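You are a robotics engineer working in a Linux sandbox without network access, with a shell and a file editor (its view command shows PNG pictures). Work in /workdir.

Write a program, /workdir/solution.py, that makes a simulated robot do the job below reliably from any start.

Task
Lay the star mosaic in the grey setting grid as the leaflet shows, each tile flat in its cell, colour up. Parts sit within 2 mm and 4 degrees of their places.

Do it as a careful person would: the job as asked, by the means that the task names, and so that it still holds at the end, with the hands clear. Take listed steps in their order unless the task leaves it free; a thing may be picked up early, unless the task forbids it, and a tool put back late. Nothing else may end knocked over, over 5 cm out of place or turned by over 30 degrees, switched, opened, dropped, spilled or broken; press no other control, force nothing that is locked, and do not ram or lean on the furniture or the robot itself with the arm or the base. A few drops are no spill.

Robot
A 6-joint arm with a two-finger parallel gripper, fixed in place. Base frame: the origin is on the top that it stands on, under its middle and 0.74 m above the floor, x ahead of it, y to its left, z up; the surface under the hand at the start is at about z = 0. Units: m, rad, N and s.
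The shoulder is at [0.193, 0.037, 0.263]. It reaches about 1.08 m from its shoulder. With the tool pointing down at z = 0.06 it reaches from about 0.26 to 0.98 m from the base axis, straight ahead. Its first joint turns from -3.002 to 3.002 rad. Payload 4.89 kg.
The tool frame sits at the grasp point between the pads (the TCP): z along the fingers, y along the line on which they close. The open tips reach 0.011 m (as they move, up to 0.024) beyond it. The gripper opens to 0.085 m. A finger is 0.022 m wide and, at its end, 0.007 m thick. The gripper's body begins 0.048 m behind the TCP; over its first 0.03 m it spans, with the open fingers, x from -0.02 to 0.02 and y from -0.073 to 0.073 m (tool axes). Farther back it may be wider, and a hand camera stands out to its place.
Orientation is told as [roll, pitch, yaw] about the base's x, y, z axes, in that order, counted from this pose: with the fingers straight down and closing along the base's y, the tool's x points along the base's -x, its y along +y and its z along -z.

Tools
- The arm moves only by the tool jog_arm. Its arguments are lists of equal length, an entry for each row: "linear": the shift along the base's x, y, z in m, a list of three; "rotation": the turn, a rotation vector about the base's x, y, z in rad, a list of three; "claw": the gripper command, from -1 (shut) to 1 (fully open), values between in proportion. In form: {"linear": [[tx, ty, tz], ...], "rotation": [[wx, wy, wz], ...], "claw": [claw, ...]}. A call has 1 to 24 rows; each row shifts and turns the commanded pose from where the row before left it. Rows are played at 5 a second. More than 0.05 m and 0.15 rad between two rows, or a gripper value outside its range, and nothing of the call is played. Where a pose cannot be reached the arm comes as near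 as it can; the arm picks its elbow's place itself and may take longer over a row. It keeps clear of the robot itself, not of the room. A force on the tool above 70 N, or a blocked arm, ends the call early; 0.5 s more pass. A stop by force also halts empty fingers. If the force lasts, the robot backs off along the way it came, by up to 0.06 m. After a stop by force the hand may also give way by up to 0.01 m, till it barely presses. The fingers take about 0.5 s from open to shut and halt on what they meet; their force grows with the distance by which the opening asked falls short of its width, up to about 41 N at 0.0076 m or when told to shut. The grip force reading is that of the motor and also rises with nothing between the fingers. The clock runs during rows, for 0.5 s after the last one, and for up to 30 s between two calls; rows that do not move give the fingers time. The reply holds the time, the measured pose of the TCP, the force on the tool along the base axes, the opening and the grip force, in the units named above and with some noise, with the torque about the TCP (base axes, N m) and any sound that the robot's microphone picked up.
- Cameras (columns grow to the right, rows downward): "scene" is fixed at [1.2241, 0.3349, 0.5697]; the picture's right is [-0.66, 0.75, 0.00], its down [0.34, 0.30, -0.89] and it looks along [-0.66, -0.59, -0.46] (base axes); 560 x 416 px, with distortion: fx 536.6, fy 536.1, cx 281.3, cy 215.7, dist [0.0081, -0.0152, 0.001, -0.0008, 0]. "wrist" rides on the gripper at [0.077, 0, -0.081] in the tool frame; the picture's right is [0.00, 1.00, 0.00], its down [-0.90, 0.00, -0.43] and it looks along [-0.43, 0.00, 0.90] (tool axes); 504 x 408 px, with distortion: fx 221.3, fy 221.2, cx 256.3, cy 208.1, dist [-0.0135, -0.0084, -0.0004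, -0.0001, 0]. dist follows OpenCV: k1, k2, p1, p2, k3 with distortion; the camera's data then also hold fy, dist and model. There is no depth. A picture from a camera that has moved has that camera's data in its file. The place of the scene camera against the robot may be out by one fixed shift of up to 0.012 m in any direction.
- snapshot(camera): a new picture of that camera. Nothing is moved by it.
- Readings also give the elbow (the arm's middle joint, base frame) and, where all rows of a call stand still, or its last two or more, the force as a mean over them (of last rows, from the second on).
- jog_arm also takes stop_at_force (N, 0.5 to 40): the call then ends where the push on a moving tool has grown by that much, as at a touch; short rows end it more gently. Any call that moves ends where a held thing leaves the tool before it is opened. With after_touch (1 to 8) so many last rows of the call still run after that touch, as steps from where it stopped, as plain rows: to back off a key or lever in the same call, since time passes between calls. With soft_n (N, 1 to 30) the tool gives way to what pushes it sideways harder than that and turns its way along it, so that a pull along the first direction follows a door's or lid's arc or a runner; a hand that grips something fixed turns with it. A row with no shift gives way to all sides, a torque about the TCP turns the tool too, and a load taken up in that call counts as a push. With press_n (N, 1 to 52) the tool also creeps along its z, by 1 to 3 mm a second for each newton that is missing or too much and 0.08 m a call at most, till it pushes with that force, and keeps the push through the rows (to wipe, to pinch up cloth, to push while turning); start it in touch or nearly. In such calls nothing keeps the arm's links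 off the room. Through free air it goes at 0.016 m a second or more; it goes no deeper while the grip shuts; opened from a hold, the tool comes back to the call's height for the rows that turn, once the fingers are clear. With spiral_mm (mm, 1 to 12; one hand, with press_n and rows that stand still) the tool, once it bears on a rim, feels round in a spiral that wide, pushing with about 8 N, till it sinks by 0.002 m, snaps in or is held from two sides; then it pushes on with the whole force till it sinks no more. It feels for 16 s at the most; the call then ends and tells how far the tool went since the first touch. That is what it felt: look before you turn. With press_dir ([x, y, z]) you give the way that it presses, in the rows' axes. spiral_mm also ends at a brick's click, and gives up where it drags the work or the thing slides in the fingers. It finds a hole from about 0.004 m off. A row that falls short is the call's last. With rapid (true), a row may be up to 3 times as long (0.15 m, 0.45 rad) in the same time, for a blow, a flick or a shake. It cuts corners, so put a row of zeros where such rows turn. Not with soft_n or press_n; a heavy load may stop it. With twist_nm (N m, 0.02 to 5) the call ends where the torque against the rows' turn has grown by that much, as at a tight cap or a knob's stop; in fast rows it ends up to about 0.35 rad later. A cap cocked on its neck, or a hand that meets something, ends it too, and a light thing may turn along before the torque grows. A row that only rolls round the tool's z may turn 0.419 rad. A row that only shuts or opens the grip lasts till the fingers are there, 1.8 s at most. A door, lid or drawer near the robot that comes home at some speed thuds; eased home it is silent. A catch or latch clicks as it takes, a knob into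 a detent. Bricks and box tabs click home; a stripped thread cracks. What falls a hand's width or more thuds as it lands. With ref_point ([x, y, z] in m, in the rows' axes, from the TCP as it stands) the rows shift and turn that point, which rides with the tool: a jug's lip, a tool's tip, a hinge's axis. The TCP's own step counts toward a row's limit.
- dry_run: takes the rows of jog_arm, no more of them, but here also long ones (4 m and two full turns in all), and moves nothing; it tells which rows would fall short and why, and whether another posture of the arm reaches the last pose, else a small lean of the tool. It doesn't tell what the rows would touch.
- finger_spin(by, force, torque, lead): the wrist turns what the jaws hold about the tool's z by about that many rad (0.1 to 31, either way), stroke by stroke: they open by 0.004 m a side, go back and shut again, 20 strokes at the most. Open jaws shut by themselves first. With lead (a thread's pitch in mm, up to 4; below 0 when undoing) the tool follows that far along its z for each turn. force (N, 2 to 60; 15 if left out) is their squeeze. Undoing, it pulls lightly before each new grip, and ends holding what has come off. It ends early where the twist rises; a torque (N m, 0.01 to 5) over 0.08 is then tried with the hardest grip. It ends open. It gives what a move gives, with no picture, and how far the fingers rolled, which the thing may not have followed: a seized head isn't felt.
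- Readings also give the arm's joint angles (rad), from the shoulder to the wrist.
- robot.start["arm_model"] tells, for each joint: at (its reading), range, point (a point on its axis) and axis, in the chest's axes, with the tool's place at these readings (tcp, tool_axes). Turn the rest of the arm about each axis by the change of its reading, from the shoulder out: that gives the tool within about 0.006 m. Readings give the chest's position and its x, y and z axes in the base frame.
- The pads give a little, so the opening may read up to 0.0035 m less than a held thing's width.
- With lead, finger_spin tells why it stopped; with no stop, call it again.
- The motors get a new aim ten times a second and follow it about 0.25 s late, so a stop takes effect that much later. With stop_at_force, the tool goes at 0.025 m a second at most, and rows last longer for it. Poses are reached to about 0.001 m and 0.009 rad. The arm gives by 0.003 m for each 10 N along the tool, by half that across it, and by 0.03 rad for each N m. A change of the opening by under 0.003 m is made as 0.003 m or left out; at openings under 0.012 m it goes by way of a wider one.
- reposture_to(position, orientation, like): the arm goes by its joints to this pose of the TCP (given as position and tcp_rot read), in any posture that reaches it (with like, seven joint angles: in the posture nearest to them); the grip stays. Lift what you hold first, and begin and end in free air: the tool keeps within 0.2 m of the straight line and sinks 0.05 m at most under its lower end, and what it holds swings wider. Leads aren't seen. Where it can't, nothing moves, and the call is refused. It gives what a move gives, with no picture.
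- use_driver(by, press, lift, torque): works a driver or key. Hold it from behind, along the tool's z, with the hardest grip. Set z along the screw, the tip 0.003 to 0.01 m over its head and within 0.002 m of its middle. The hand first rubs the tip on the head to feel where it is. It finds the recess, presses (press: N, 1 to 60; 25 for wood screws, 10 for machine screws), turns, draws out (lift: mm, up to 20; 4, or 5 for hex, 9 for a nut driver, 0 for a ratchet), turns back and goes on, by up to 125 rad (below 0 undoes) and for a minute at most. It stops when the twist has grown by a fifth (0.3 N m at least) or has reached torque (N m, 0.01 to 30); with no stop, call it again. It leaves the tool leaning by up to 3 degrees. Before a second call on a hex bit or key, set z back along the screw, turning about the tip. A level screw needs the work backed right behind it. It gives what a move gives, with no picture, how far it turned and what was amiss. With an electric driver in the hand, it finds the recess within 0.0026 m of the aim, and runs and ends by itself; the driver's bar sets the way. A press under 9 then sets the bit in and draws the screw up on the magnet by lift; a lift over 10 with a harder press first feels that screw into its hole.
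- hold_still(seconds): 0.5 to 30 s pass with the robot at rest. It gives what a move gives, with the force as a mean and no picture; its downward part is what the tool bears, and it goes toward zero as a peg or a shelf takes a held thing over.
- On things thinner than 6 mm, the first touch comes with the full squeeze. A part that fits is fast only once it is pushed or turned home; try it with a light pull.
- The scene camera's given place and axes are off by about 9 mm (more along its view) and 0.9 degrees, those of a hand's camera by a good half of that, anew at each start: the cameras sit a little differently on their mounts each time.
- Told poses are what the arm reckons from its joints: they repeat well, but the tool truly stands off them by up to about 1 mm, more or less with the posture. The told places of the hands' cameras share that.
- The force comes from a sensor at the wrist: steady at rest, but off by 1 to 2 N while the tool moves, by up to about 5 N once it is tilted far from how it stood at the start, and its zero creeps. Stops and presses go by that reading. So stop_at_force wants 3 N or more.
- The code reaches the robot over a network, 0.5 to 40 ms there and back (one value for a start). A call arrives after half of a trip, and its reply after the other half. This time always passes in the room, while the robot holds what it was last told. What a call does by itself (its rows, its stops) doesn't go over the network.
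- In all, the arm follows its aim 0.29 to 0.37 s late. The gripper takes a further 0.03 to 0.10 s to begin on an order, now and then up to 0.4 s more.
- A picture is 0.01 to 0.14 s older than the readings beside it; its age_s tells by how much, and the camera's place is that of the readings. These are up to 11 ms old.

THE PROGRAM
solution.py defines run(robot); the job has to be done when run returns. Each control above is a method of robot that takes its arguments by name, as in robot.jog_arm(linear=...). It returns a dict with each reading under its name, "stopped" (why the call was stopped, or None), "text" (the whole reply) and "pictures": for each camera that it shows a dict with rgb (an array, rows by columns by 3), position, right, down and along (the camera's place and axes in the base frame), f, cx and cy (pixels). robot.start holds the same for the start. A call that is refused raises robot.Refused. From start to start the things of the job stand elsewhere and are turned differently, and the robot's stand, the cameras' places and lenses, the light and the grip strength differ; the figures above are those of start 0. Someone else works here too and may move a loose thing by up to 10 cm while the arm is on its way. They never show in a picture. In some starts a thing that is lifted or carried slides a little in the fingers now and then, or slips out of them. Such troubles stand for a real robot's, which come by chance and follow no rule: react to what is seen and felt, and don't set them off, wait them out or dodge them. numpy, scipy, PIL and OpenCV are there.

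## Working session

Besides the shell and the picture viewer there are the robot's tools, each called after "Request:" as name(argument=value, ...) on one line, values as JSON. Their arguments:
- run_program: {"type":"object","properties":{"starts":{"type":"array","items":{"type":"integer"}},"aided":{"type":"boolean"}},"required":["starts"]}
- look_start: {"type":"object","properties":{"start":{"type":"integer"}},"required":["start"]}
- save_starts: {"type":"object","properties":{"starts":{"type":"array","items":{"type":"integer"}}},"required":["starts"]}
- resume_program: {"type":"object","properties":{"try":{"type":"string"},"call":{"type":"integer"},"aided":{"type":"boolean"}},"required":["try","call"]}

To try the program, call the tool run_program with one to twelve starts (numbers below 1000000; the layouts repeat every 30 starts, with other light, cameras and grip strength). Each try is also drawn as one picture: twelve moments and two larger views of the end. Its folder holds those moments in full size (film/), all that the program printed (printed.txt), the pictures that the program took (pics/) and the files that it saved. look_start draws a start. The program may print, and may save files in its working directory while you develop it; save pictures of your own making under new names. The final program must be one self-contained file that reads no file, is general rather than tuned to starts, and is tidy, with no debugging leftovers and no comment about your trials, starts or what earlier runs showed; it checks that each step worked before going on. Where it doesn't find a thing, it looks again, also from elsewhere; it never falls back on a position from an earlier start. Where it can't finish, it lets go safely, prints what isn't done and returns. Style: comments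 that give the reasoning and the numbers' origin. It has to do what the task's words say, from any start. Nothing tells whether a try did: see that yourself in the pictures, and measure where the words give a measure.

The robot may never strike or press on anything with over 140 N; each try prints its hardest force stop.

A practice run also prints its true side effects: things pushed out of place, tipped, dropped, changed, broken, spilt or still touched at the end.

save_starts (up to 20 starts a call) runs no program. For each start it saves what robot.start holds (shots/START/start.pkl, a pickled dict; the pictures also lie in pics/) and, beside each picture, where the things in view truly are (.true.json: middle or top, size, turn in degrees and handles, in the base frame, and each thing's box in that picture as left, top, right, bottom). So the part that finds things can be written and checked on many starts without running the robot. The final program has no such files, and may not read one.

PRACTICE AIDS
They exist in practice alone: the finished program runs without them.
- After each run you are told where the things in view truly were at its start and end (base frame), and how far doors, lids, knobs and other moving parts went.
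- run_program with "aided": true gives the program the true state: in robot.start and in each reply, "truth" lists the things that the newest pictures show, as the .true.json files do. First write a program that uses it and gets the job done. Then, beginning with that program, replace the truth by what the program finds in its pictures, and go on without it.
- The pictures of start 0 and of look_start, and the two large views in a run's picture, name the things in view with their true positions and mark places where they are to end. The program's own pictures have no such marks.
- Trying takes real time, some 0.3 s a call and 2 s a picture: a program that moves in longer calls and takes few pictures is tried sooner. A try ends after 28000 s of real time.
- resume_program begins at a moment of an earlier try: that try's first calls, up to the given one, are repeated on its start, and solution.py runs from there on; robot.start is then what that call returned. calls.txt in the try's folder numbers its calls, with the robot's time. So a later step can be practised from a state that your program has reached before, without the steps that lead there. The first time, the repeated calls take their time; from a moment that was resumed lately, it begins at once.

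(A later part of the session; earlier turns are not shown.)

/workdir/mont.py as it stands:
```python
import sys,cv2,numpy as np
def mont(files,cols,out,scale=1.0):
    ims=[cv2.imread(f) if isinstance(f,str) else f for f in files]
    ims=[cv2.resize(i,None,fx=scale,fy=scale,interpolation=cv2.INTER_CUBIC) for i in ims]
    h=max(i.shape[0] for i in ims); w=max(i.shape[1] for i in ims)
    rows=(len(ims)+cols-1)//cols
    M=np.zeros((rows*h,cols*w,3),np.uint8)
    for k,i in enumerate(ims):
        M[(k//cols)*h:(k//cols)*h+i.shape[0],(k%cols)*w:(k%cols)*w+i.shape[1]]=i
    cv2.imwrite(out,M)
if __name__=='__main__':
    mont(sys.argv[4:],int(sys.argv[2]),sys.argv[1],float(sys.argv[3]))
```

Request:
run_program(starts=[302,309,295,283,291,286,287,296,304,306,292,299])

```text
start 302: the program ran to its end; ended at 1038 s after 601 calls; force stops 0; side effects: none; picture: runs/039_start302/film.png
truly, at the start (base frame, m): mosaic setting grid middle [0.373, 0.089, 0.014], turned -48.0 degrees; diamond tile middle [0.269, 0.261, 0.017], turned -43.0 degrees; diamond tile middle [0.298, 0.38, 0.017], turned -48.0 degrees; diamond tile middle [0.179, 0.351, 0.017], turned -44.0 degrees; diamond tile middle [0.247, 0.517, 0.015], turned -64.0 degrees; diamond tile middle [0.11, 0.419, 0.017], turned -15.0 degrees; diamond tile middle [0.224, 0.306, 0.017], turned -48.0 degrees; diamond tile middle [0.253, 0.426, 0.017], turned -44.0 degrees; diamond tile middle [0.169, 0.477, 0.017], turned -160.0 degrees; triangle tile middle [0.151, 0.137, 0.008], turned 39.0 degrees; triangle tile middle [0.114, 0.283, 0.017], turned 152.0 degrees; triangle tile middle [0.068, 0.214, 0.008], turned 53.0 degrees; square tile middle [0.612, -0.223, 0.017], turned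 -43.0 degrees; square tile middle [0.564, -0.176, 0.017], turned -48.0 degrees; square tile middle [0.517, -0.128, 0.017], turned -44.0 degrees; square tile middle [0.467, -0.182, 0.008], turned 116.0 degrees
truly, at the end (base frame, m): mosaic setting grid middle [0.374, 0.089, 0.014], turned -48.0 degrees; diamond tile middle [0.336, 0.107, 0.032], turned -116.0 degrees; diamond tile middle [0.355, 0.051, 0.032], turned -26.0 degrees; diamond tile middle [0.392, 0.127, 0.032], turned -25.0 degrees; diamond tile middle [0.412, 0.071, 0.032], turned -115.0 degrees; diamond tile middle [0.36, 0.129, 0.032], turned -161.0 degrees; diamond tile middle [0.334, 0.075, 0.032], turned -71.0 degrees; diamond tile middle [0.388, 0.049, 0.032], turned -161.0 degrees; diamond tile middle [0.414, 0.103, 0.032], turned 110.0 degrees; triangle tile middle [0.42, 0.131, 0.032], turned 42.0 degrees; triangle tile middle [0.332, 0.135, 0.032], turned 132.0 degrees; triangle tile middle [0.415, 0.042, 0.032], turned -48.0 degrees; triangle tile middle [0.327, 0.046, 0.032], turned -138.0 degrees; square tile middle [0.452, 0.084, 0.032], turned -48.0 degrees; square tile middle [0.378, 0.167, 0.032], turned -48.0 degrees; square tile middle [0.296, 0.093, 0.032], turned -48.0 degrees
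The mosaic is laid.

start 309: the program ran to its end; ended at 1004 s after 585 calls; force stops 0; side effects: none; picture: runs/039_start309/film.png
truly, at the start (base frame, m): mosaic setting grid middle [0.358, 0.081, 0.014], turned -46.0 degrees; diamond tile middle [0.269, 0.261, 0.017], turned -43.0 degrees; diamond tile middle [0.32, 0.401, 0.017], turned 133.0 degrees; diamond tile middle [0.179, 0.352, 0.017], turned -44.0 degrees; diamond tile middle [0.213, 0.516, 0.017], turned 72.0 degrees; diamond tile middle [0.344, 0.335, 0.017], turned -43.0 degrees; diamond tile middle [0.224, 0.306, 0.017], turned -48.0 degrees; diamond tile middle [0.253, 0.426, 0.017], turned -44.0 degrees; diamond tile middle [0.135, 0.418, 0.017], turned -93.0 degrees; triangle tile middle [0.117, 0.192, 0.014], turned -52.0 degrees; triangle tile middle [0.093, 0.254, 0.017], turned 105.0 degrees; triangle tile middle [-0.001, 0.295, 0.008], turned -124.0 degrees; triangle tile middle [0.031, 0.368, 0.012], turned 121.0 degrees; square tile middle [0.62, -0.118, 0.017], turned 98.0 degrees; square tile middle [0.6, -0.195, 0.017], turned 123.0 degrees; square tile middle [0.425, -0.135, 0.013], turned -179.0 degrees
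truly, at the end (base frame, m): mosaic setting grid middle [0.358, 0.081, 0.014], turned -46.0 degrees; diamond tile middle [0.319, 0.099, 0.032], turned 66.0 degrees; diamond tile middle [0.341, 0.043, 0.032], turned 157.0 degrees; diamond tile middle [0.397, 0.064, 0.032], turned -114.0 degrees; diamond tile middle [0.375, 0.12, 0.032], turned -24.0 degrees; diamond tile middle [0.319, 0.066, 0.032], turned -69.0 degrees; diamond tile middle [0.373, 0.042, 0.032], turned -160.0 degrees; diamond tile middle [0.398, 0.097, 0.032], turned -69.0 degrees; diamond tile middle [0.343, 0.121, 0.032], turned -159.0 degrees; triangle tile middle [0.401, 0.035, 0.032], turned -46.0 degrees; triangle tile middle [0.403, 0.125, 0.032], turned 43.0 degrees; triangle tile middle [0.315, 0.127, 0.032], turned 134.0 degrees; triangle tile middle [0.313, 0.038, 0.032], turned -136.0 degrees; square tile middle [0.36, 0.16, 0.032], turned 134.0 degrees; square tile middle [0.357, 0.003, 0.032], turned 133.0 degrees; square tile middle [0.437, 0.079, 0.032], turned -136.0 degrees
The mosaic is laid.

start 295: the program ran to its end; ended at 850 s after 568 calls; force stops 0; side effects: none; picture: runs/039_start295/film.png
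truly, at the start (base frame, m): mosaic setting grid middle [0.511, -0.324, 0.014], turned -179.0 degrees; diamond tile middle [0.93, -0.501, 0.016], turned 132.0 degrees; diamond tile middle [0.758, -0.48, 0.017], turned 177.0 degrees; diamond tile middle [0.822, -0.375, 0.017], turned -179.0 degrees; diamond tile middle [0.944, -0.381, 0.008], turned -173.0 degrees; diamond tile middle [0.829, -0.28, 0.017], turned 175.0 degrees; diamond tile middle [0.726, -0.36, 0.017], turned -153.0 degrees; diamond tile middle [0.826, -0.512, 0.017], turned 90.0 degrees; diamond tile middle [0.936, -0.212, 0.013], turned 129.0 degrees; triangle tile middle [0.685, -0.444, 0.017], turned 56.0 degrees; triangle tile middle [0.763, -0.274, 0.017], turned 177.0 degrees; triangle tile middle [0.792, -0.199, 0.008], turned -136.0 degrees; triangle tile middle [0.92, -0.297, 0.017], turned 86.0 degrees; square tile middle [0.165, -0.3, 0.017], turned -98.0 degrees; square tile middle [0.058, -0.341, 0.013], turned 98.0 degrees; square tile middle [0.243, -0.275, 0.017], turned -179.0 degrees
truly, at the end (base frame, m): mosaic setting grid middle [0.511, -0.324, 0.014], turned -179.0 degrees; diamond tile middle [0.472, -0.342, 0.032], turned 114.0 degrees; diamond tile middle [0.528, -0.364, 0.032], turned -156.0 degrees; diamond tile middle [0.494, -0.285, 0.032], turned -156.0 degrees; diamond tile middle [0.55, -0.308, 0.032], turned -66.0 degrees; diamond tile middle [0.527, -0.285, 0.032], turned 159.0 degrees; diamond tile middle [0.496, -0.365, 0.032], turned 158.0 degrees; diamond tile middle [0.551, -0.34, 0.032], turned 69.0 degrees; diamond tile middle [0.471, -0.309, 0.032], turned 68.0 degrees; triangle tile middle [0.513, -0.387, 0.032], turned -89.0 degrees; triangle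 tile middle [0.574, -0.324, 0.032], turned 1.0 degrees; triangle tile middle [0.448, -0.327, 0.032], turned -179.0 degrees; triangle tile middle [0.511, -0.261, 0.032], turned 91.0 degrees; square tile middle [0.454, -0.27, 0.032], turned -89.0 degrees; square tile middle [0.565, -0.268, 0.032], turned 91.0 degrees; square tile middle [0.568, -0.379, 0.032], turned -179.0 degrees
The mosaic is laid.

start 283: the program ran to its end; ended at 813 s after 556 calls; force stops 0; side effects: none; picture: runs/039_start283/film.png
truly, at the start (base frame, m): mosaic setting grid middle [0.49, -0.385, 0.014], turned 178.0 degrees; diamond tile middle [0.697, -0.342, 0.017], turned -22.0 degrees; diamond tile middle [0.758, -0.48, 0.017], turned 177.0 degrees; diamond tile middle [0.841, -0.268, 0.017], turned 3.0 degrees; diamond tile middle [0.924, -0.501, 0.017], turned -95.0 degrees; diamond tile middle [0.694, -0.48, 0.017], turned -178.0 degrees; diamond tile middle [0.829, -0.371, 0.017], turned -142.0 degrees; diamond tile middle [0.822, -0.48, 0.017], turned -179.0 degrees; diamond tile middle [0.938, -0.413, 0.014], turned -54.0 degrees; triangle tile middle [0.69, -0.241, 0.017], turned -133.0 degrees; triangle tile middle [0.763, -0.274, 0.017], turned 177.0 degrees; triangle tile middle [0.914, -0.206, 0.008], turned 105.0 degrees; triangle tile middle [0.907, -0.295, 0.017], turned 56.0 degrees; square tile middle [0.056, -0.325, 0.013], turned -99.0 degrees; square tile middle [0.177, -0.275, 0.017], turned 177.0 degrees; square tile middle [0.243, -0.275, 0.017], turned -179.0 degrees
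truly, at the end (base frame, m): mosaic setting grid middle [0.49, -0.385, 0.014], turned 178.0 degrees; diamond tile middle [0.451, -0.4, 0.032], turned -70.0 degrees; diamond tile middle [0.476, -0.346, 0.032], turned -160.0 degrees; diamond tile middle [0.505, -0.425, 0.032], turned 20.0 degrees; diamond tile middle [0.53, -0.371, 0.032], turned -70.0 degrees; diamond tile middle [0.473, -0.424, 0.032], turned 155.0 degrees; diamond tile middle [0.509, -0.346, 0.032], turned 156.0 degrees; diamond tile middle [0.452, -0.367, 0.032], turned 66.0 degrees; diamond tile middle [0.53, -0.403, 0.032], turned -115.0 degrees; triangle tile middle [0.427, -0.383, 0.032], turned 178.0 degrees; triangle tile middle [0.492, -0.322, 0.032], turned 88.0 degrees; triangle tile middle [0.489, -0.448, 0.032], turned -92.0 degrees; triangle tile middle [0.553, -0.387, 0.032], turned -3.0 degrees; square tile middle [0.544, -0.443, 0.032], turned -92.0 degrees; square tile middle [0.433, -0.438, 0.032], turned 177.0 degrees; square tile middle [0.438, -0.328, 0.032], turned 178.0 degrees
Trying again, as the fingers did not close on the sides of the yellow diamond
The mosaic is laid.

start 291: the program ran to its end; ended at 912 s after 598 calls; force stops 1, the hardest at 70 N; side effects: none; picture: runs/039_start291/film.png
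truly, at the start (base frame, m): mosaic setting grid middle [0.506, -0.377, 0.014], turned 176.0 degrees; diamond tile middle [0.712, -0.373, 0.017], turned -179.0 degrees; diamond tile middle [0.716, -0.492, 0.017], turned -121.0 degrees; diamond tile middle [0.916, -0.29, 0.017], turned 116.0 degrees; diamond tile middle [0.886, -0.48, 0.017], turned 179.0 degrees; diamond tile middle [0.763, -0.257, 0.017], turned -172.0 degrees; diamond tile middle [0.758, -0.375, 0.017], turned 177.0 degrees; diamond tile middle [0.822, -0.298, 0.017], turned 170.0 degrees; diamond tile middle [0.685, -0.234, 0.017], turned 164.0 degrees; triangle tile middle [0.931, -0.537, 0.012], turned -172.0 degrees; triangle tile middle [0.937, -0.213, 0.008], turned -42.0 degrees; triangle tile middle [0.945, -0.427, 0.008], turned 174.0 degrees; triangle tile middle [0.857, -0.2, 0.008], turned -4.0 degrees; square tile middle [0.088, -0.284, 0.017], turned 102.0 degrees; square tile middle [0.17, -0.297, 0.017], turned 93.0 degrees; square tile middle [0.278, -0.195, 0.008], turned -60.0 degrees
truly, at the end (base frame, m): mosaic setting grid middle [0.506, -0.377, 0.014], turned 176.0 degrees; diamond tile middle [0.493, -0.336, 0.032], turned -162.0 degrees; diamond tile middle [0.466, -0.39, 0.032], turned -72.0 degrees; diamond tile middle [0.546, -0.364, 0.032], turned 108.0 degrees; diamond tile middle [0.519, -0.418, 0.032], turned -162.0 degrees; diamond tile middle [0.486, -0.415, 0.032], turned 153.0 degrees; diamond tile middle [0.468, -0.358, 0.032], turned -117.0 degrees; diamond tile middle [0.543, -0.397, 0.032], turned -117.0 degrees; diamond tile middle [0.525, -0.339, 0.032], turned 153.0 degrees; triangle tile middle [0.443, -0.373, 0.032], turned 175.0 degrees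; triangle tile middle [0.501, -0.44, 0.032], turned -94.0 degrees; triangle tile middle [0.51, -0.314, 0.032], turned 85.0 degrees; triangle tile middle [0.568, -0.382, 0.032], turned -4.0 degrees; square tile middle [0.455, -0.318, 0.032], turned 86.0 degrees; square tile middle [0.566, -0.326, 0.032], turned 176.0 degrees; square tile middle [0.557, -0.437, 0.032], turned -94.0 degrees
Trying again, as the arm did not get through (stopped in row 6: the held thing left the tool)
Trying again, as the red square does not lie flat in its cell
The mosaic is laid.

start 286: the program ran to its end; ended at 1199 s after 752 calls; force stops 0; side effects: none; picture: runs/039_start286/film.png
truly, at the start (base frame, m): mosaic setting grid middle [0.455, -0.301, 0.014], turned 177.0 degrees; diamond tile middle [0.639, -0.34, 0.017], turned -109.0 degrees; diamond tile middle [0.708, -0.43, 0.017], turned 177.0 degrees; diamond tile middle [0.772, -0.325, 0.017], turned -179.0 degrees; diamond tile middle [0.895, -0.406, 0.014], turned -81.0 degrees; diamond tile middle [0.644, -0.43, 0.017], turned -178.0 degrees; diamond tile middle [0.887, -0.164, 0.008], turned 38.0 degrees; diamond tile middle [0.773, -0.441, 0.017], turned -173.0 degrees; diamond tile middle [0.88, -0.33, 0.016], turned 131.0 degrees; triangle tile middle [0.649, -0.224, 0.017], turned -178.0 degrees; triangle tile middle [0.661, -0.152, 0.008], turned 17.0 degrees; triangle tile middle [0.764, -0.248, 0.017], turned -54.0 degrees; triangle tile middle [0.794, -0.153, 0.01], turned -13.0 degrees; square tile middle [0.044, -0.256, 0.017], turned -13.0 degrees; square tile middle [0.195, -0.22, 0.017], turned 73.0 degrees; square tile middle [0.264, -0.16, 0.013], turned -77.0 degrees
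truly, at the end (base frame, m): mosaic setting grid middle [0.455, -0.301, 0.014], turned 177.0 degrees; diamond tile middle [0.469, -0.342, 0.032], turned -161.0 degrees; diamond tile middle [0.441, -0.261, 0.032], turned -160.0 degrees; diamond tile middle [0.414, -0.316, 0.032], turned 110.0 degrees; diamond tile middle [0.495, -0.287, 0.032], turned 110.0 degrees; diamond tile middle [0.473, -0.262, 0.032], turned 154.0 degrees; diamond tile middle [0.436, -0.34, 0.032], turned -26.0 degrees; diamond tile middle [0.493, -0.319, 0.032], turned -115.0 degrees; diamond tile middle [0.417, -0.283, 0.032], turned 65.0 degrees; triangle tile middle [0.391, -0.299, 0.032], turned 177.0 degrees; triangle tile middle [0.517, -0.305, 0.032], turned -3.0 degrees; triangle tile middle [0.452, -0.364, 0.032], turned -93.0 degrees; triangle tile middle [0.458, -0.239, 0.032], turned 87.0 degrees; square tile middle [0.396, -0.354, 0.032], turned -3.0 degrees; square tile middle [0.513, -0.249, 0.032], turned 86.0 degrees; square tile middle [0.507, -0.36, 0.032], turned -93.0 degrees
Trying again, as the arm did not get through (stopped in row 6: the held thing left the tool)
Trying again, as the arm did not get through (stopped in row 5: the held thing left the tool)
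Trying again, as the arm did not get through (stopped in row 5: the held thing left the tool)
Trying again, as the arm did not get through (stopped in row 5: the held thing left the tool)
Trying again, as the arm did not get through (stopped in row 5: the held thing left the tool)
Trying again, as the arm did not get through (stopped in row 6: the held thing left the tool)
The mosaic is laid.

start 287: the program ran to its end; ended at 1132 s after 660 calls; force stops 0; side effects: none; picture: runs/039_start287/film.png
truly, at the start (base frame, m): mosaic setting grid middle [0.352, 0.051, 0.014], turned -135.0 degrees; diamond tile middle [0.269, 0.261, 0.017], turned -43.0 degrees; diamond tile middle [0.298, 0.38, 0.017], turned -48.0 degrees; diamond tile middle [0.179, 0.351, 0.017], turned -44.0 degrees; diamond tile middle [0.208, 0.471, 0.017], turned -46.0 degrees; diamond tile middle [0.344, 0.335, 0.017], turned -43.0 degrees; diamond tile middle [0.224, 0.306, 0.017], turned -48.0 degrees; diamond tile middle [0.073, 0.284, 0.017], turned 79.0 degrees; diamond tile middle [0.102, 0.447, 0.014], turned -110.0 degrees; triangle tile middle [0.107, 0.196, 0.008], turned -135.0 degrees; triangle tile middle [0.15, 0.238, 0.017], turned -48.0 degrees; triangle tile middle [0.158, 0.134, 0.014], turned -115.0 degrees; triangle tile middle [0.052, 0.391, 0.012], turned -146.0 degrees; square tile middle [0.458, -0.172, 0.008], turned -142.0 degrees; square tile middle [0.564, -0.176, 0.017], turned -48.0 degrees; square tile middle [0.517, -0.128, 0.017], turned -44.0 degrees
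truly, at the end (base frame, m): mosaic setting grid middle [0.352, 0.051, 0.014], turned -135.0 degrees; diamond tile middle [0.336, 0.012, 0.032], turned -22.0 degrees; diamond tile middle [0.369, 0.091, 0.032], turned 158.0 degrees; diamond tile middle [0.391, 0.035, 0.032], turned -112.0 degrees; diamond tile middle [0.313, 0.067, 0.032], turned -113.0 degrees; diamond tile middle [0.392, 0.068, 0.032], turned -68.0 degrees; diamond tile middle [0.313, 0.035, 0.032], turned -67.0 degrees; diamond tile middle [0.336, 0.09, 0.032], turned 23.0 degrees; diamond tile middle [0.369, 0.012, 0.032], turned -157.0 degrees; triangle tile middle [0.397, 0.007, 0.032], turned -45.0 degrees; triangle tile middle [0.307, 0.007, 0.032], turned -135.0 degrees; triangle tile middle [0.308, 0.095, 0.032], turned 135.0 degrees; triangle tile middle [0.396, 0.096, 0.032], turned 45.0 degrees; square tile middle [0.274, 0.051, 0.032], turned -134.0 degrees; square tile middle [0.353, -0.027, 0.032], turned -45.0 degrees; square tile middle [0.352, 0.13, 0.032], turned -45.0 degrees
The mosaic is laid.

start 296: the program ran to its end; ended at 1022 s after 626 calls; force stops 0; side effects: none; picture: runs/039_start296/film.png
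truly, at the start (base frame, m): mosaic setting grid middle [0.328, -0.102, 0.014], turned -83.0 degrees; diamond tile middle [0.375, 0.094, 0.017], turned -88.0 degrees; diamond tile middle [0.451, 0.344, 0.008], turned -95.0 degrees; diamond tile middle [0.375, 0.222, 0.017], turned -89.0 degrees; diamond tile middle [0.48, 0.286, 0.017], turned -91.0 degrees; diamond tile middle [0.492, 0.16, 0.017], turned 102.0 degrees; diamond tile middle [0.375, 0.158, 0.017], turned -93.0 degrees; diamond tile middle [0.215, 0.212, 0.014], turned -64.0 degrees; diamond tile middle [0.368, 0.312, 0.017], turned -160.0 degrees; triangle tile middle [0.197, 0.126, 0.008], turned 37.0 degrees; triangle tile middle [0.29, 0.087, 0.017], turned 133.0 degrees; triangle tile middle [0.286, 0.219, 0.017], turned 5.0 degrees; triangle tile middle [0.219, 0.317, 0.015], turned 111.0 degrees; square tile middle [0.274, -0.5, 0.017], turned -88.0 degrees; square tile middle [0.274, -0.433, 0.017], turned -93.0 degrees; square tile middle [0.381, -0.497, 0.017], turned -30.0 degrees
truly, at the end (base frame, m): mosaic setting grid middle [0.328, -0.102, 0.014], turned -83.0 degrees; diamond tile middle [0.291, -0.123, 0.032], turned -60.0 degrees; diamond tile middle [0.365, -0.081, 0.032], turned 120.0 degrees; diamond tile middle [0.307, -0.065, 0.032], turned -150.0 degrees; diamond tile middle [0.349, -0.139, 0.032], turned -150.0 degrees; diamond tile middle [0.369, -0.114, 0.032], turned 75.0 degrees; diamond tile middle [0.286, -0.091, 0.032], turned 74.0 degrees; diamond tile middle [0.316, -0.143, 0.032], turned 165.0 degrees; diamond tile middle [0.339, -0.061, 0.032], turned 165.0 degrees; triangle tile middle [0.39, -0.095, 0.032], turned 7.0 degrees; triangle tile middle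 [0.321, -0.04, 0.032], turned 97.0 degrees; triangle tile middle [0.337, -0.165, 0.032], turned -83.0 degrees; triangle tile middle [0.265, -0.111, 0.032], turned -173.0 degrees; square tile middle [0.39, -0.151, 0.032], turned -83.0 degrees; square tile middle [0.28, -0.164, 0.032], turned -83.0 degrees; square tile middle [0.376, -0.04, 0.032], turned 7.0 degrees
Trying again, as the arm did not get through (stopped in row 6: the held thing left the tool)
Trying again, as the arm did not get through (stopped in row 5: the held thing left the tool)
The mosaic is laid.

start 304: the program ran to its end; ended at 947 s after 614 calls; force stops 0; side effects: none; picture: runs/039_start304/film.png
truly, at the start (base frame, m): mosaic setting grid middle [0.455, -0.256, 0.014], turned 97.0 degrees; diamond tile middle [0.647, -0.325, 0.017], turned -178.0 degrees; diamond tile middle [0.71, -0.43, 0.017], turned 177.0 degrees; diamond tile middle [0.77, -0.173, 0.014], turned -66.0 degrees; diamond tile middle [0.838, -0.43, 0.017], turned 179.0 degrees; diamond tile middle [0.646, -0.43, 0.017], turned -178.0 degrees; diamond tile middle [0.711, -0.325, 0.017], turned 177.0 degrees; diamond tile middle [0.774, -0.43, 0.017], turned -179.0 degrees; diamond tile middle [0.839, -0.325, 0.017], turned 179.0 degrees; triangle tile middle [0.651, -0.223, 0.017], turned -178.0 degrees; triangle tile middle [0.636, -0.148, 0.008], turned -83.0 degrees; triangle tile middle [0.887, -0.482, 0.013], turned 0.0 degrees; triangle tile middle [0.742, -0.231, 0.017], turned 88.0 degrees; square tile middle [0.13, -0.245, 0.017], turned 171.0 degrees; square tile middle [0.004, -0.302, 0.013], turned 160.0 degrees; square tile middle [0.005, -0.373, 0.013], turned 102.0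 degrees
truly, at the end (base frame, m): mosaic setting grid middle [0.455, -0.256, 0.014], turned 97.0 degrees; diamond tile middle [0.434, -0.22, 0.032], turned -150.0 degrees; diamond tile middle [0.492, -0.235, 0.032], turned 120.0 degrees; diamond tile middle [0.476, -0.293, 0.032], turned -150.0 degrees; diamond tile middle [0.418, -0.278, 0.032], turned 120.0 degrees; diamond tile middle [0.444, -0.297, 0.032], turned 164.0 degrees; diamond tile middle [0.413, -0.244, 0.032], turned 75.0 degrees; diamond tile middle [0.495, -0.267, 0.032], turned -105.0 degrees; diamond tile middle [0.466, -0.215, 0.032], turned 165.0 degrees; triangle tile middle [0.392, -0.264, 0.032], turned -173.0 degrees; triangle tile middle [0.462, -0.318, 0.032], turned -83.0 degrees; triangle tile middle [0.516, -0.248, 0.032], turned 7.0 degrees; triangle tile middle [0.446, -0.194, 0.032], turned 97.0 degrees; square tile middle [0.503, -0.194, 0.032], turned -172.0 degrees; square tile middle [0.392, -0.208, 0.032], turned 98.0 degrees; square tile middle [0.517, -0.304, 0.032], turned 97.0 degrees
Trying again, as the arm did not get through (stopped in row 5: the held thing left the tool)
The mosaic is laid.

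start 306: the program ran to its end; ended at 866 s after 559 calls; force stops 0; side effects: none; picture: runs/039_start306/film.png
truly, at the start (base frame, m): mosaic setting grid middle [0.493, -0.369, 0.014], turned 175.0 degrees; diamond tile middle [0.704, -0.375, 0.017], turned -175.0 degrees; diamond tile middle [0.758, -0.48, 0.017], turned 177.0 degrees; diamond tile middle [0.83, -0.388, 0.017], turned -9.0 degrees; diamond tile middle [0.906, -0.534, 0.016], turned 166.0 degrees; diamond tile middle [0.746, -0.203, 0.008], turned 92.0 degrees; diamond tile middle [0.758, -0.375, 0.017], turned 177.0 degrees; diamond tile middle [0.688, -0.462, 0.017], turned -82.0 degrees; diamond tile middle [0.914, -0.424, 0.017], turned -43.0 degrees; triangle tile middle [0.695, -0.286, 0.017], turned 24.0 degrees; triangle tile middle [0.763, -0.274, 0.017], turned 177.0 degrees; triangle tile middle [0.826, -0.22, 0.012], turned -140.0 degrees; triangle tile middle [0.899, -0.234, 0.017], turned 153.0 degrees; square tile middle [0.313, -0.368, 0.017], turned 38.0 degrees; square tile middle [0.187, -0.301, 0.017], turned -173.0 degrees; square tile middle [0.065, -0.336, 0.014], turned -11.0 degrees
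truly, at the end (base frame, m): mosaic setting grid middle [0.493, -0.369, 0.014], turned 175.0 degrees; diamond tile middle [0.48, -0.329, 0.032], turned -163.0 degrees; diamond tile middle [0.533, -0.356, 0.032], turned 107.0 degrees; diamond tile middle [0.452, -0.381, 0.032], turned -73.0 degrees; diamond tile middle [0.505, -0.41, 0.032], turned -163.0 degrees; diamond tile middle [0.53, -0.389, 0.032], turned 62.0 degrees; diamond tile middle [0.473, -0.406, 0.032], turned 152.0 degrees; diamond tile middle [0.455, -0.349, 0.032], turned -118.0 degrees; diamond tile middle [0.513, -0.331, 0.032], turned -27.0 degrees; triangle tile middle [0.555, -0.374, 0.032], turned -6.0 degrees; triangle tile middle [0.43, -0.363, 0.032], turned 175.0 degrees; triangle tile middle [0.487, -0.431, 0.032], turned -95.0 degrees; triangle tile middle [0.498, -0.306, 0.032], turned 85.0 degrees; square tile middle [0.553, -0.318, 0.032], turned 85.0 degrees; square tile middle [0.442, -0.309, 0.032], turned -95.0 degrees; square tile middle [0.543, -0.429, 0.032], turned -5.0 degrees
The mosaic is laid.

start 292: the program ran to its end; ended at 857 s after 560 calls; force stops 0; side effects: none; picture: runs/039_start292/film.png
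truly, at the start (base frame, m): mosaic setting grid middle [0.499, 0.062, 0.014], turned 139.0 degrees; diamond tile middle [0.34, 0.19, 0.017], turned -43.0 degrees; diamond tile middle [0.369, 0.31, 0.017], turned -48.0 degrees; diamond tile middle [0.194, 0.262, 0.017], turned -140.0 degrees; diamond tile middle [0.301, 0.422, 0.017], turned 152.0 degrees; diamond tile middle [0.414, 0.265, 0.017], turned -43.0 degrees; diamond tile middle [0.183, 0.169, 0.017], turned -54.0 degrees; diamond tile middle [0.324, 0.355, 0.017], turned -44.0 degrees; diamond tile middle [0.194, 0.398, 0.014], turned 14.0 degrees; triangle tile middle [0.136, 0.221, 0.017], turned -125.0 degrees; triangle tile middle [0.051, 0.243, 0.008], turned 30.0 degrees; triangle tile middle [0.209, 0.078, 0.008], turned 70.0 degrees; triangle tile middle [0.14, 0.332, 0.015], turned 80.0 degrees; square tile middle [0.71, -0.239, 0.017], turned -66.0 degrees; square tile middle [0.64, -0.26, 0.017], turned -50.0 degrees; square tile middle [0.578, -0.168, 0.017], turned 29.0 degrees
truly, at the end (base frame, m): mosaic setting grid middle [0.499, 0.062, 0.014], turned 139.0 degrees; diamond tile middle [0.459, 0.076, 0.032], turned 72.0 degrees; diamond tile middle [0.54, 0.049, 0.032], turned -108.0 degrees; diamond tile middle [0.486, 0.023, 0.032], turned 161.0 degrees; diamond tile middle [0.513, 0.103, 0.032], turned 162.0 degrees; diamond tile middle [0.518, 0.025, 0.032], turned -153.0 degrees; diamond tile middle [0.48, 0.1, 0.032], turned -153.0 degrees; diamond tile middle [0.461, 0.043, 0.032], turned -64.0 degrees; diamond tile middle [0.537, 0.081, 0.032], turned -64.0 degrees; triangle tile middle [0.458, 0.015, 0.032], turned -131.0 degrees; triangle tile middle [0.546, 0.021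, 0.032], turned -41.0 degrees; triangle tile middle [0.541, 0.11, 0.032], turned 49.0 degrees; triangle tile middle [0.452, 0.103, 0.032], turned 139.0 degrees; square tile middle [0.578, 0.068, 0.032], turned -41.0 degrees; square tile middle [0.505, -0.016, 0.032], turned -41.0 degrees; square tile middle [0.421, 0.056, 0.032], turned 49.0 degrees
The mosaic is laid.

start 299: the program ran to its end; ended at 946 s after 607 calls; force stops 0; side effects: none; picture: runs/039_start299/film.png
truly, at the start (base frame, m): mosaic setting grid middle [0.4, -0.098, 0.014], turned 46.0 degrees; diamond tile middle [0.544, 0.014, 0.017], turned -133.0 degrees; diamond tile middle [0.679, -0.01, 0.017], turned 86.0 degrees; diamond tile middle [0.634, 0.104, 0.017], turned -134.0 degrees; diamond tile middle [0.83, 0.077, 0.008], turned 34.0 degrees; diamond tile middle [0.618, -0.061, 0.017], turned -133.0 degrees; diamond tile middle [0.582, 0.07, 0.017], turned 69.0 degrees; diamond tile middle [0.751, 0.021, 0.017], turned -125.0 degrees; diamond tile middle [0.66, 0.207, 0.017], turned 96.0 degrees; triangle tile middle [0.474, 0.11, 0.017], turned 0.0 degrees; triangle tile middle [0.499, 0.217, 0.008], turned -58.0 degrees; triangle tile middle [0.555, 0.195, 0.017], turned -26.0 degrees; triangle tile middle [0.573, 0.291, 0.008], turned -107.0 degrees; square tile middle [0.06, -0.329, 0.017], turned -133.0 degrees; square tile middle [0.107, -0.282, 0.017], turned -138.0 degrees; square tile middle [0.154, -0.234, 0.017], turned -134.0 degrees
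truly, at the end (base frame, m): mosaic setting grid middle [0.411, -0.155, 0.014], turned 46.0 degrees; diamond tile middle [0.372, -0.14, 0.032], turned -112.0 degrees; diamond tile middle [0.451, -0.171, 0.032], turned 69.0 degrees; diamond tile middle [0.427, -0.116, 0.032], turned 158.0 degrees; diamond tile middle [0.395, -0.195, 0.032], turned -21.0 degrees; diamond tile middle [0.394, -0.116, 0.032], turned -156.0 degrees; diamond tile middle [0.429, -0.195, 0.032], turned 23.0 degrees; diamond tile middle [0.372, -0.173, 0.032], turned 113.0 degrees; diamond tile middle [0.45, -0.139, 0.032], turned 113.0 degrees; triangle tile middle [0.457, -0.199, 0.032], turned -44.0 degrees; triangle tile middle [0.366, -0.112, 0.032], turned 136.0 degrees; triangle tile middle [0.454, -0.111, 0.032], turned 46.0 degrees; triangle tile middle [0.367, -0.2, 0.032], turned -134.0 degrees; square tile middle [0.333, -0.157, 0.032], turned 136.0 degrees; square tile middle [0.413, -0.234, 0.032], turned 136.0 degrees; square tile middle [0.49, -0.155, 0.032], turned -134.0 degrees
Trying again, as the arm did not get through (stopped in row 4: the held thing left the tool)
Trying again, as the arm did not get through (stopped in row 5: the held thing left the tool)
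The mosaic is laid.
```

```bash
cd /workdir && cmp solution.py solution_039.py && echo same && cat t_end.py && ls runs | grep 039 && ls runs/039_start302 runs/039_start302/pics | tail -20
```

```text
same
"""t_end.py out cols scale run s1 s2..: the last scene frame of each film"""
import sys,cv2,glob
from mont import mont
ims=[]
for s in sys.argv[5:]:
    im=cv2.imread(sorted(glob.glob('runs/%s_start%s/film/*'%(sys.argv[4],s)))[-1])[100:,:].copy(); cv2.putText(im,s,(5,25),0,.8,(0,255,255),2); ims.append(im)
mont(ims,int(sys.argv[2]),sys.argv[1],float(sys.argv[3]))
039_start283
039_start286
039_start287
039_start291
039_start292
039_start295
039_start296
039_start299
039_start302
039_start304
039_start306
039_start309
547_wrist.json
547_wrist.png
552_wrist.json
552_wrist.png
572_wrist.json
572_wrist.png
583_wrist.json
583_wrist.png
598_wrist.json
598_wrist.png
601_wrist.json
601_wrist.png
619_wrist.json
619_wrist.png
630_wrist.json
630_wrist.png
640_wrist.json
640_wrist.png
657_wrist.json
657_wrist.png
```

```bash
cd /workdir && python t_end.py v/a.png 3 1.0 039 302 309 295 283 291 286 && python t_end.py v/b.png 3 1.0 039 287 296 304 306 292 299; ls runs/039_start302; ls runs/039_start302/film
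```

```text
calls.txt
film
film.png
pics
printed.txt
solution.py
00_0s.png
01_37s.png
02_78s.png
03_116s.png
04_173s.png
05_249s.png
06_350s.png
07_486s.png
08_677s.png
09_797s.png
10_936s.png
11_1038s.png
```

View /workdir/v/a.png

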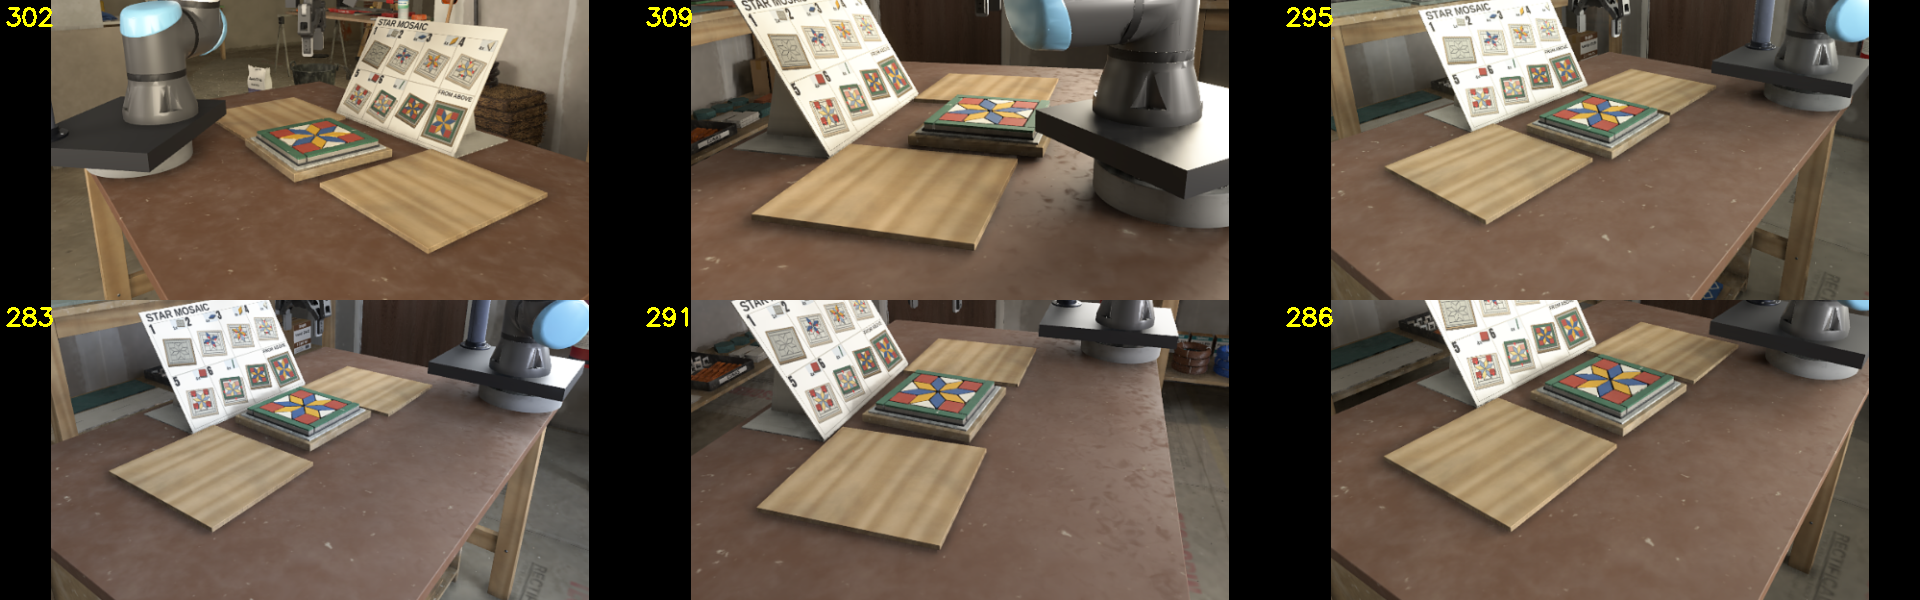

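View /workdir/v/b.png

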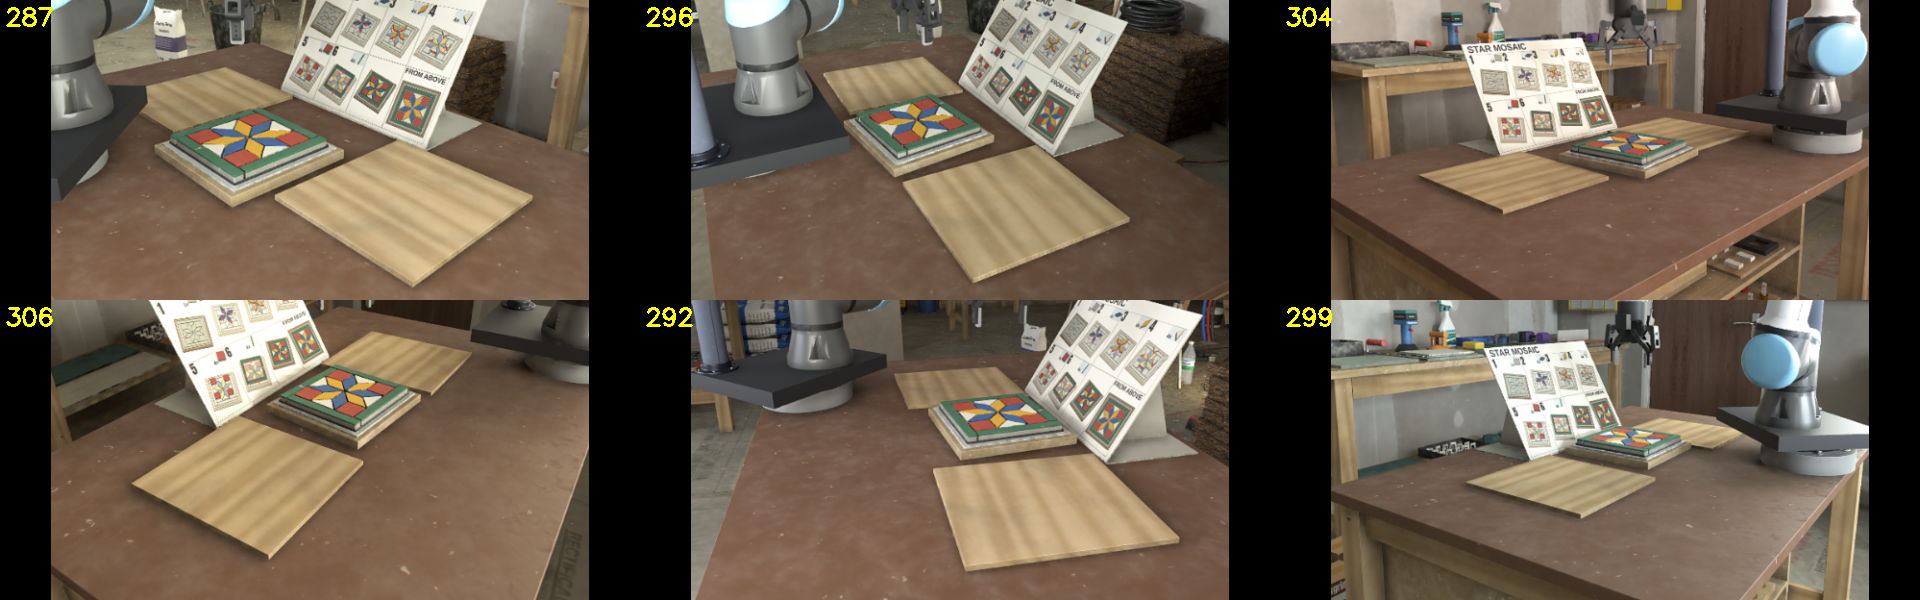

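```bash
cd /workdir && cat > t_lastw.py <<'E'
import sys,cv2,glob
from mont import mont
ims=[]
for s in sys.argv[5:]:
    im=cv2.imread(sorted(glob.glob('runs/%s_start%s/pics/*_wrist.png'%(sys.argv[4],s)),key=lambda p:int(p.split('/')[-1].split('_')[0]))[-1]).copy(); cv2.putText(im,s,(5,25),0,.8,(0,255,255),2); ims.append(im)
mont(ims,int(sys.argv[2]),sys.argv[1],float(sys.argv[3]))
E
python t_lastw.py v/a.png 3 1.25 039 302 309 295 283 291 286 && python t_lastw.py v/b.png 3 1.25 039 287 296 304 306 292 299; for s in 302 309 295 283 291 286 287 296 304 306 292 299; do echo "== $s"; cat runs/039_start$s/printed.txt | tail -12; done
```

```text
== 302
The mosaic is laid.
== 309
The mosaic is laid.
== 295
The mosaic is laid.
== 283
Trying again, as the fingers did not close on the sides of the yellow diamond
The mosaic is laid.
== 291
Trying again, as the arm did not get through (stopped in row 6: the held thing left the tool)
Trying again, as the red square does not lie flat in its cell
The mosaic is laid.
== 286
Trying again, as the arm did not get through (stopped in row 6: the held thing left the tool)
Trying again, as the arm did not get through (stopped in row 5: the held thing left the tool)
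Trying again, as the arm did not get through (stopped in row 5: the held thing left the tool)
Trying again, as the arm did not get through (stopped in row 5: the held thing left the tool)
Trying again, as the arm did not get through (stopped in row 5: the held thing left the tool)
Trying again, as the arm did not get through (stopped in row 6: the held thing left the tool)
The mosaic is laid.
== 287
The mosaic is laid.
== 296
Trying again, as the arm did not get through (stopped in row 6: the held thing left the tool)
Trying again, as the arm did not get through (stopped in row 5: the held thing left the tool)
The mosaic is laid.
== 304
Trying again, as the arm did not get through (stopped in row 5: the held thing left the tool)
The mosaic is laid.
== 306
The mosaic is laid.
== 292
The mosaic is laid.
== 299
Trying again, as the arm did not get through (stopped in row 4: the held thing left the tool)
Trying again, as the arm did not get through (stopped in row 5: the held thing left the tool)
The mosaic is laid.
```

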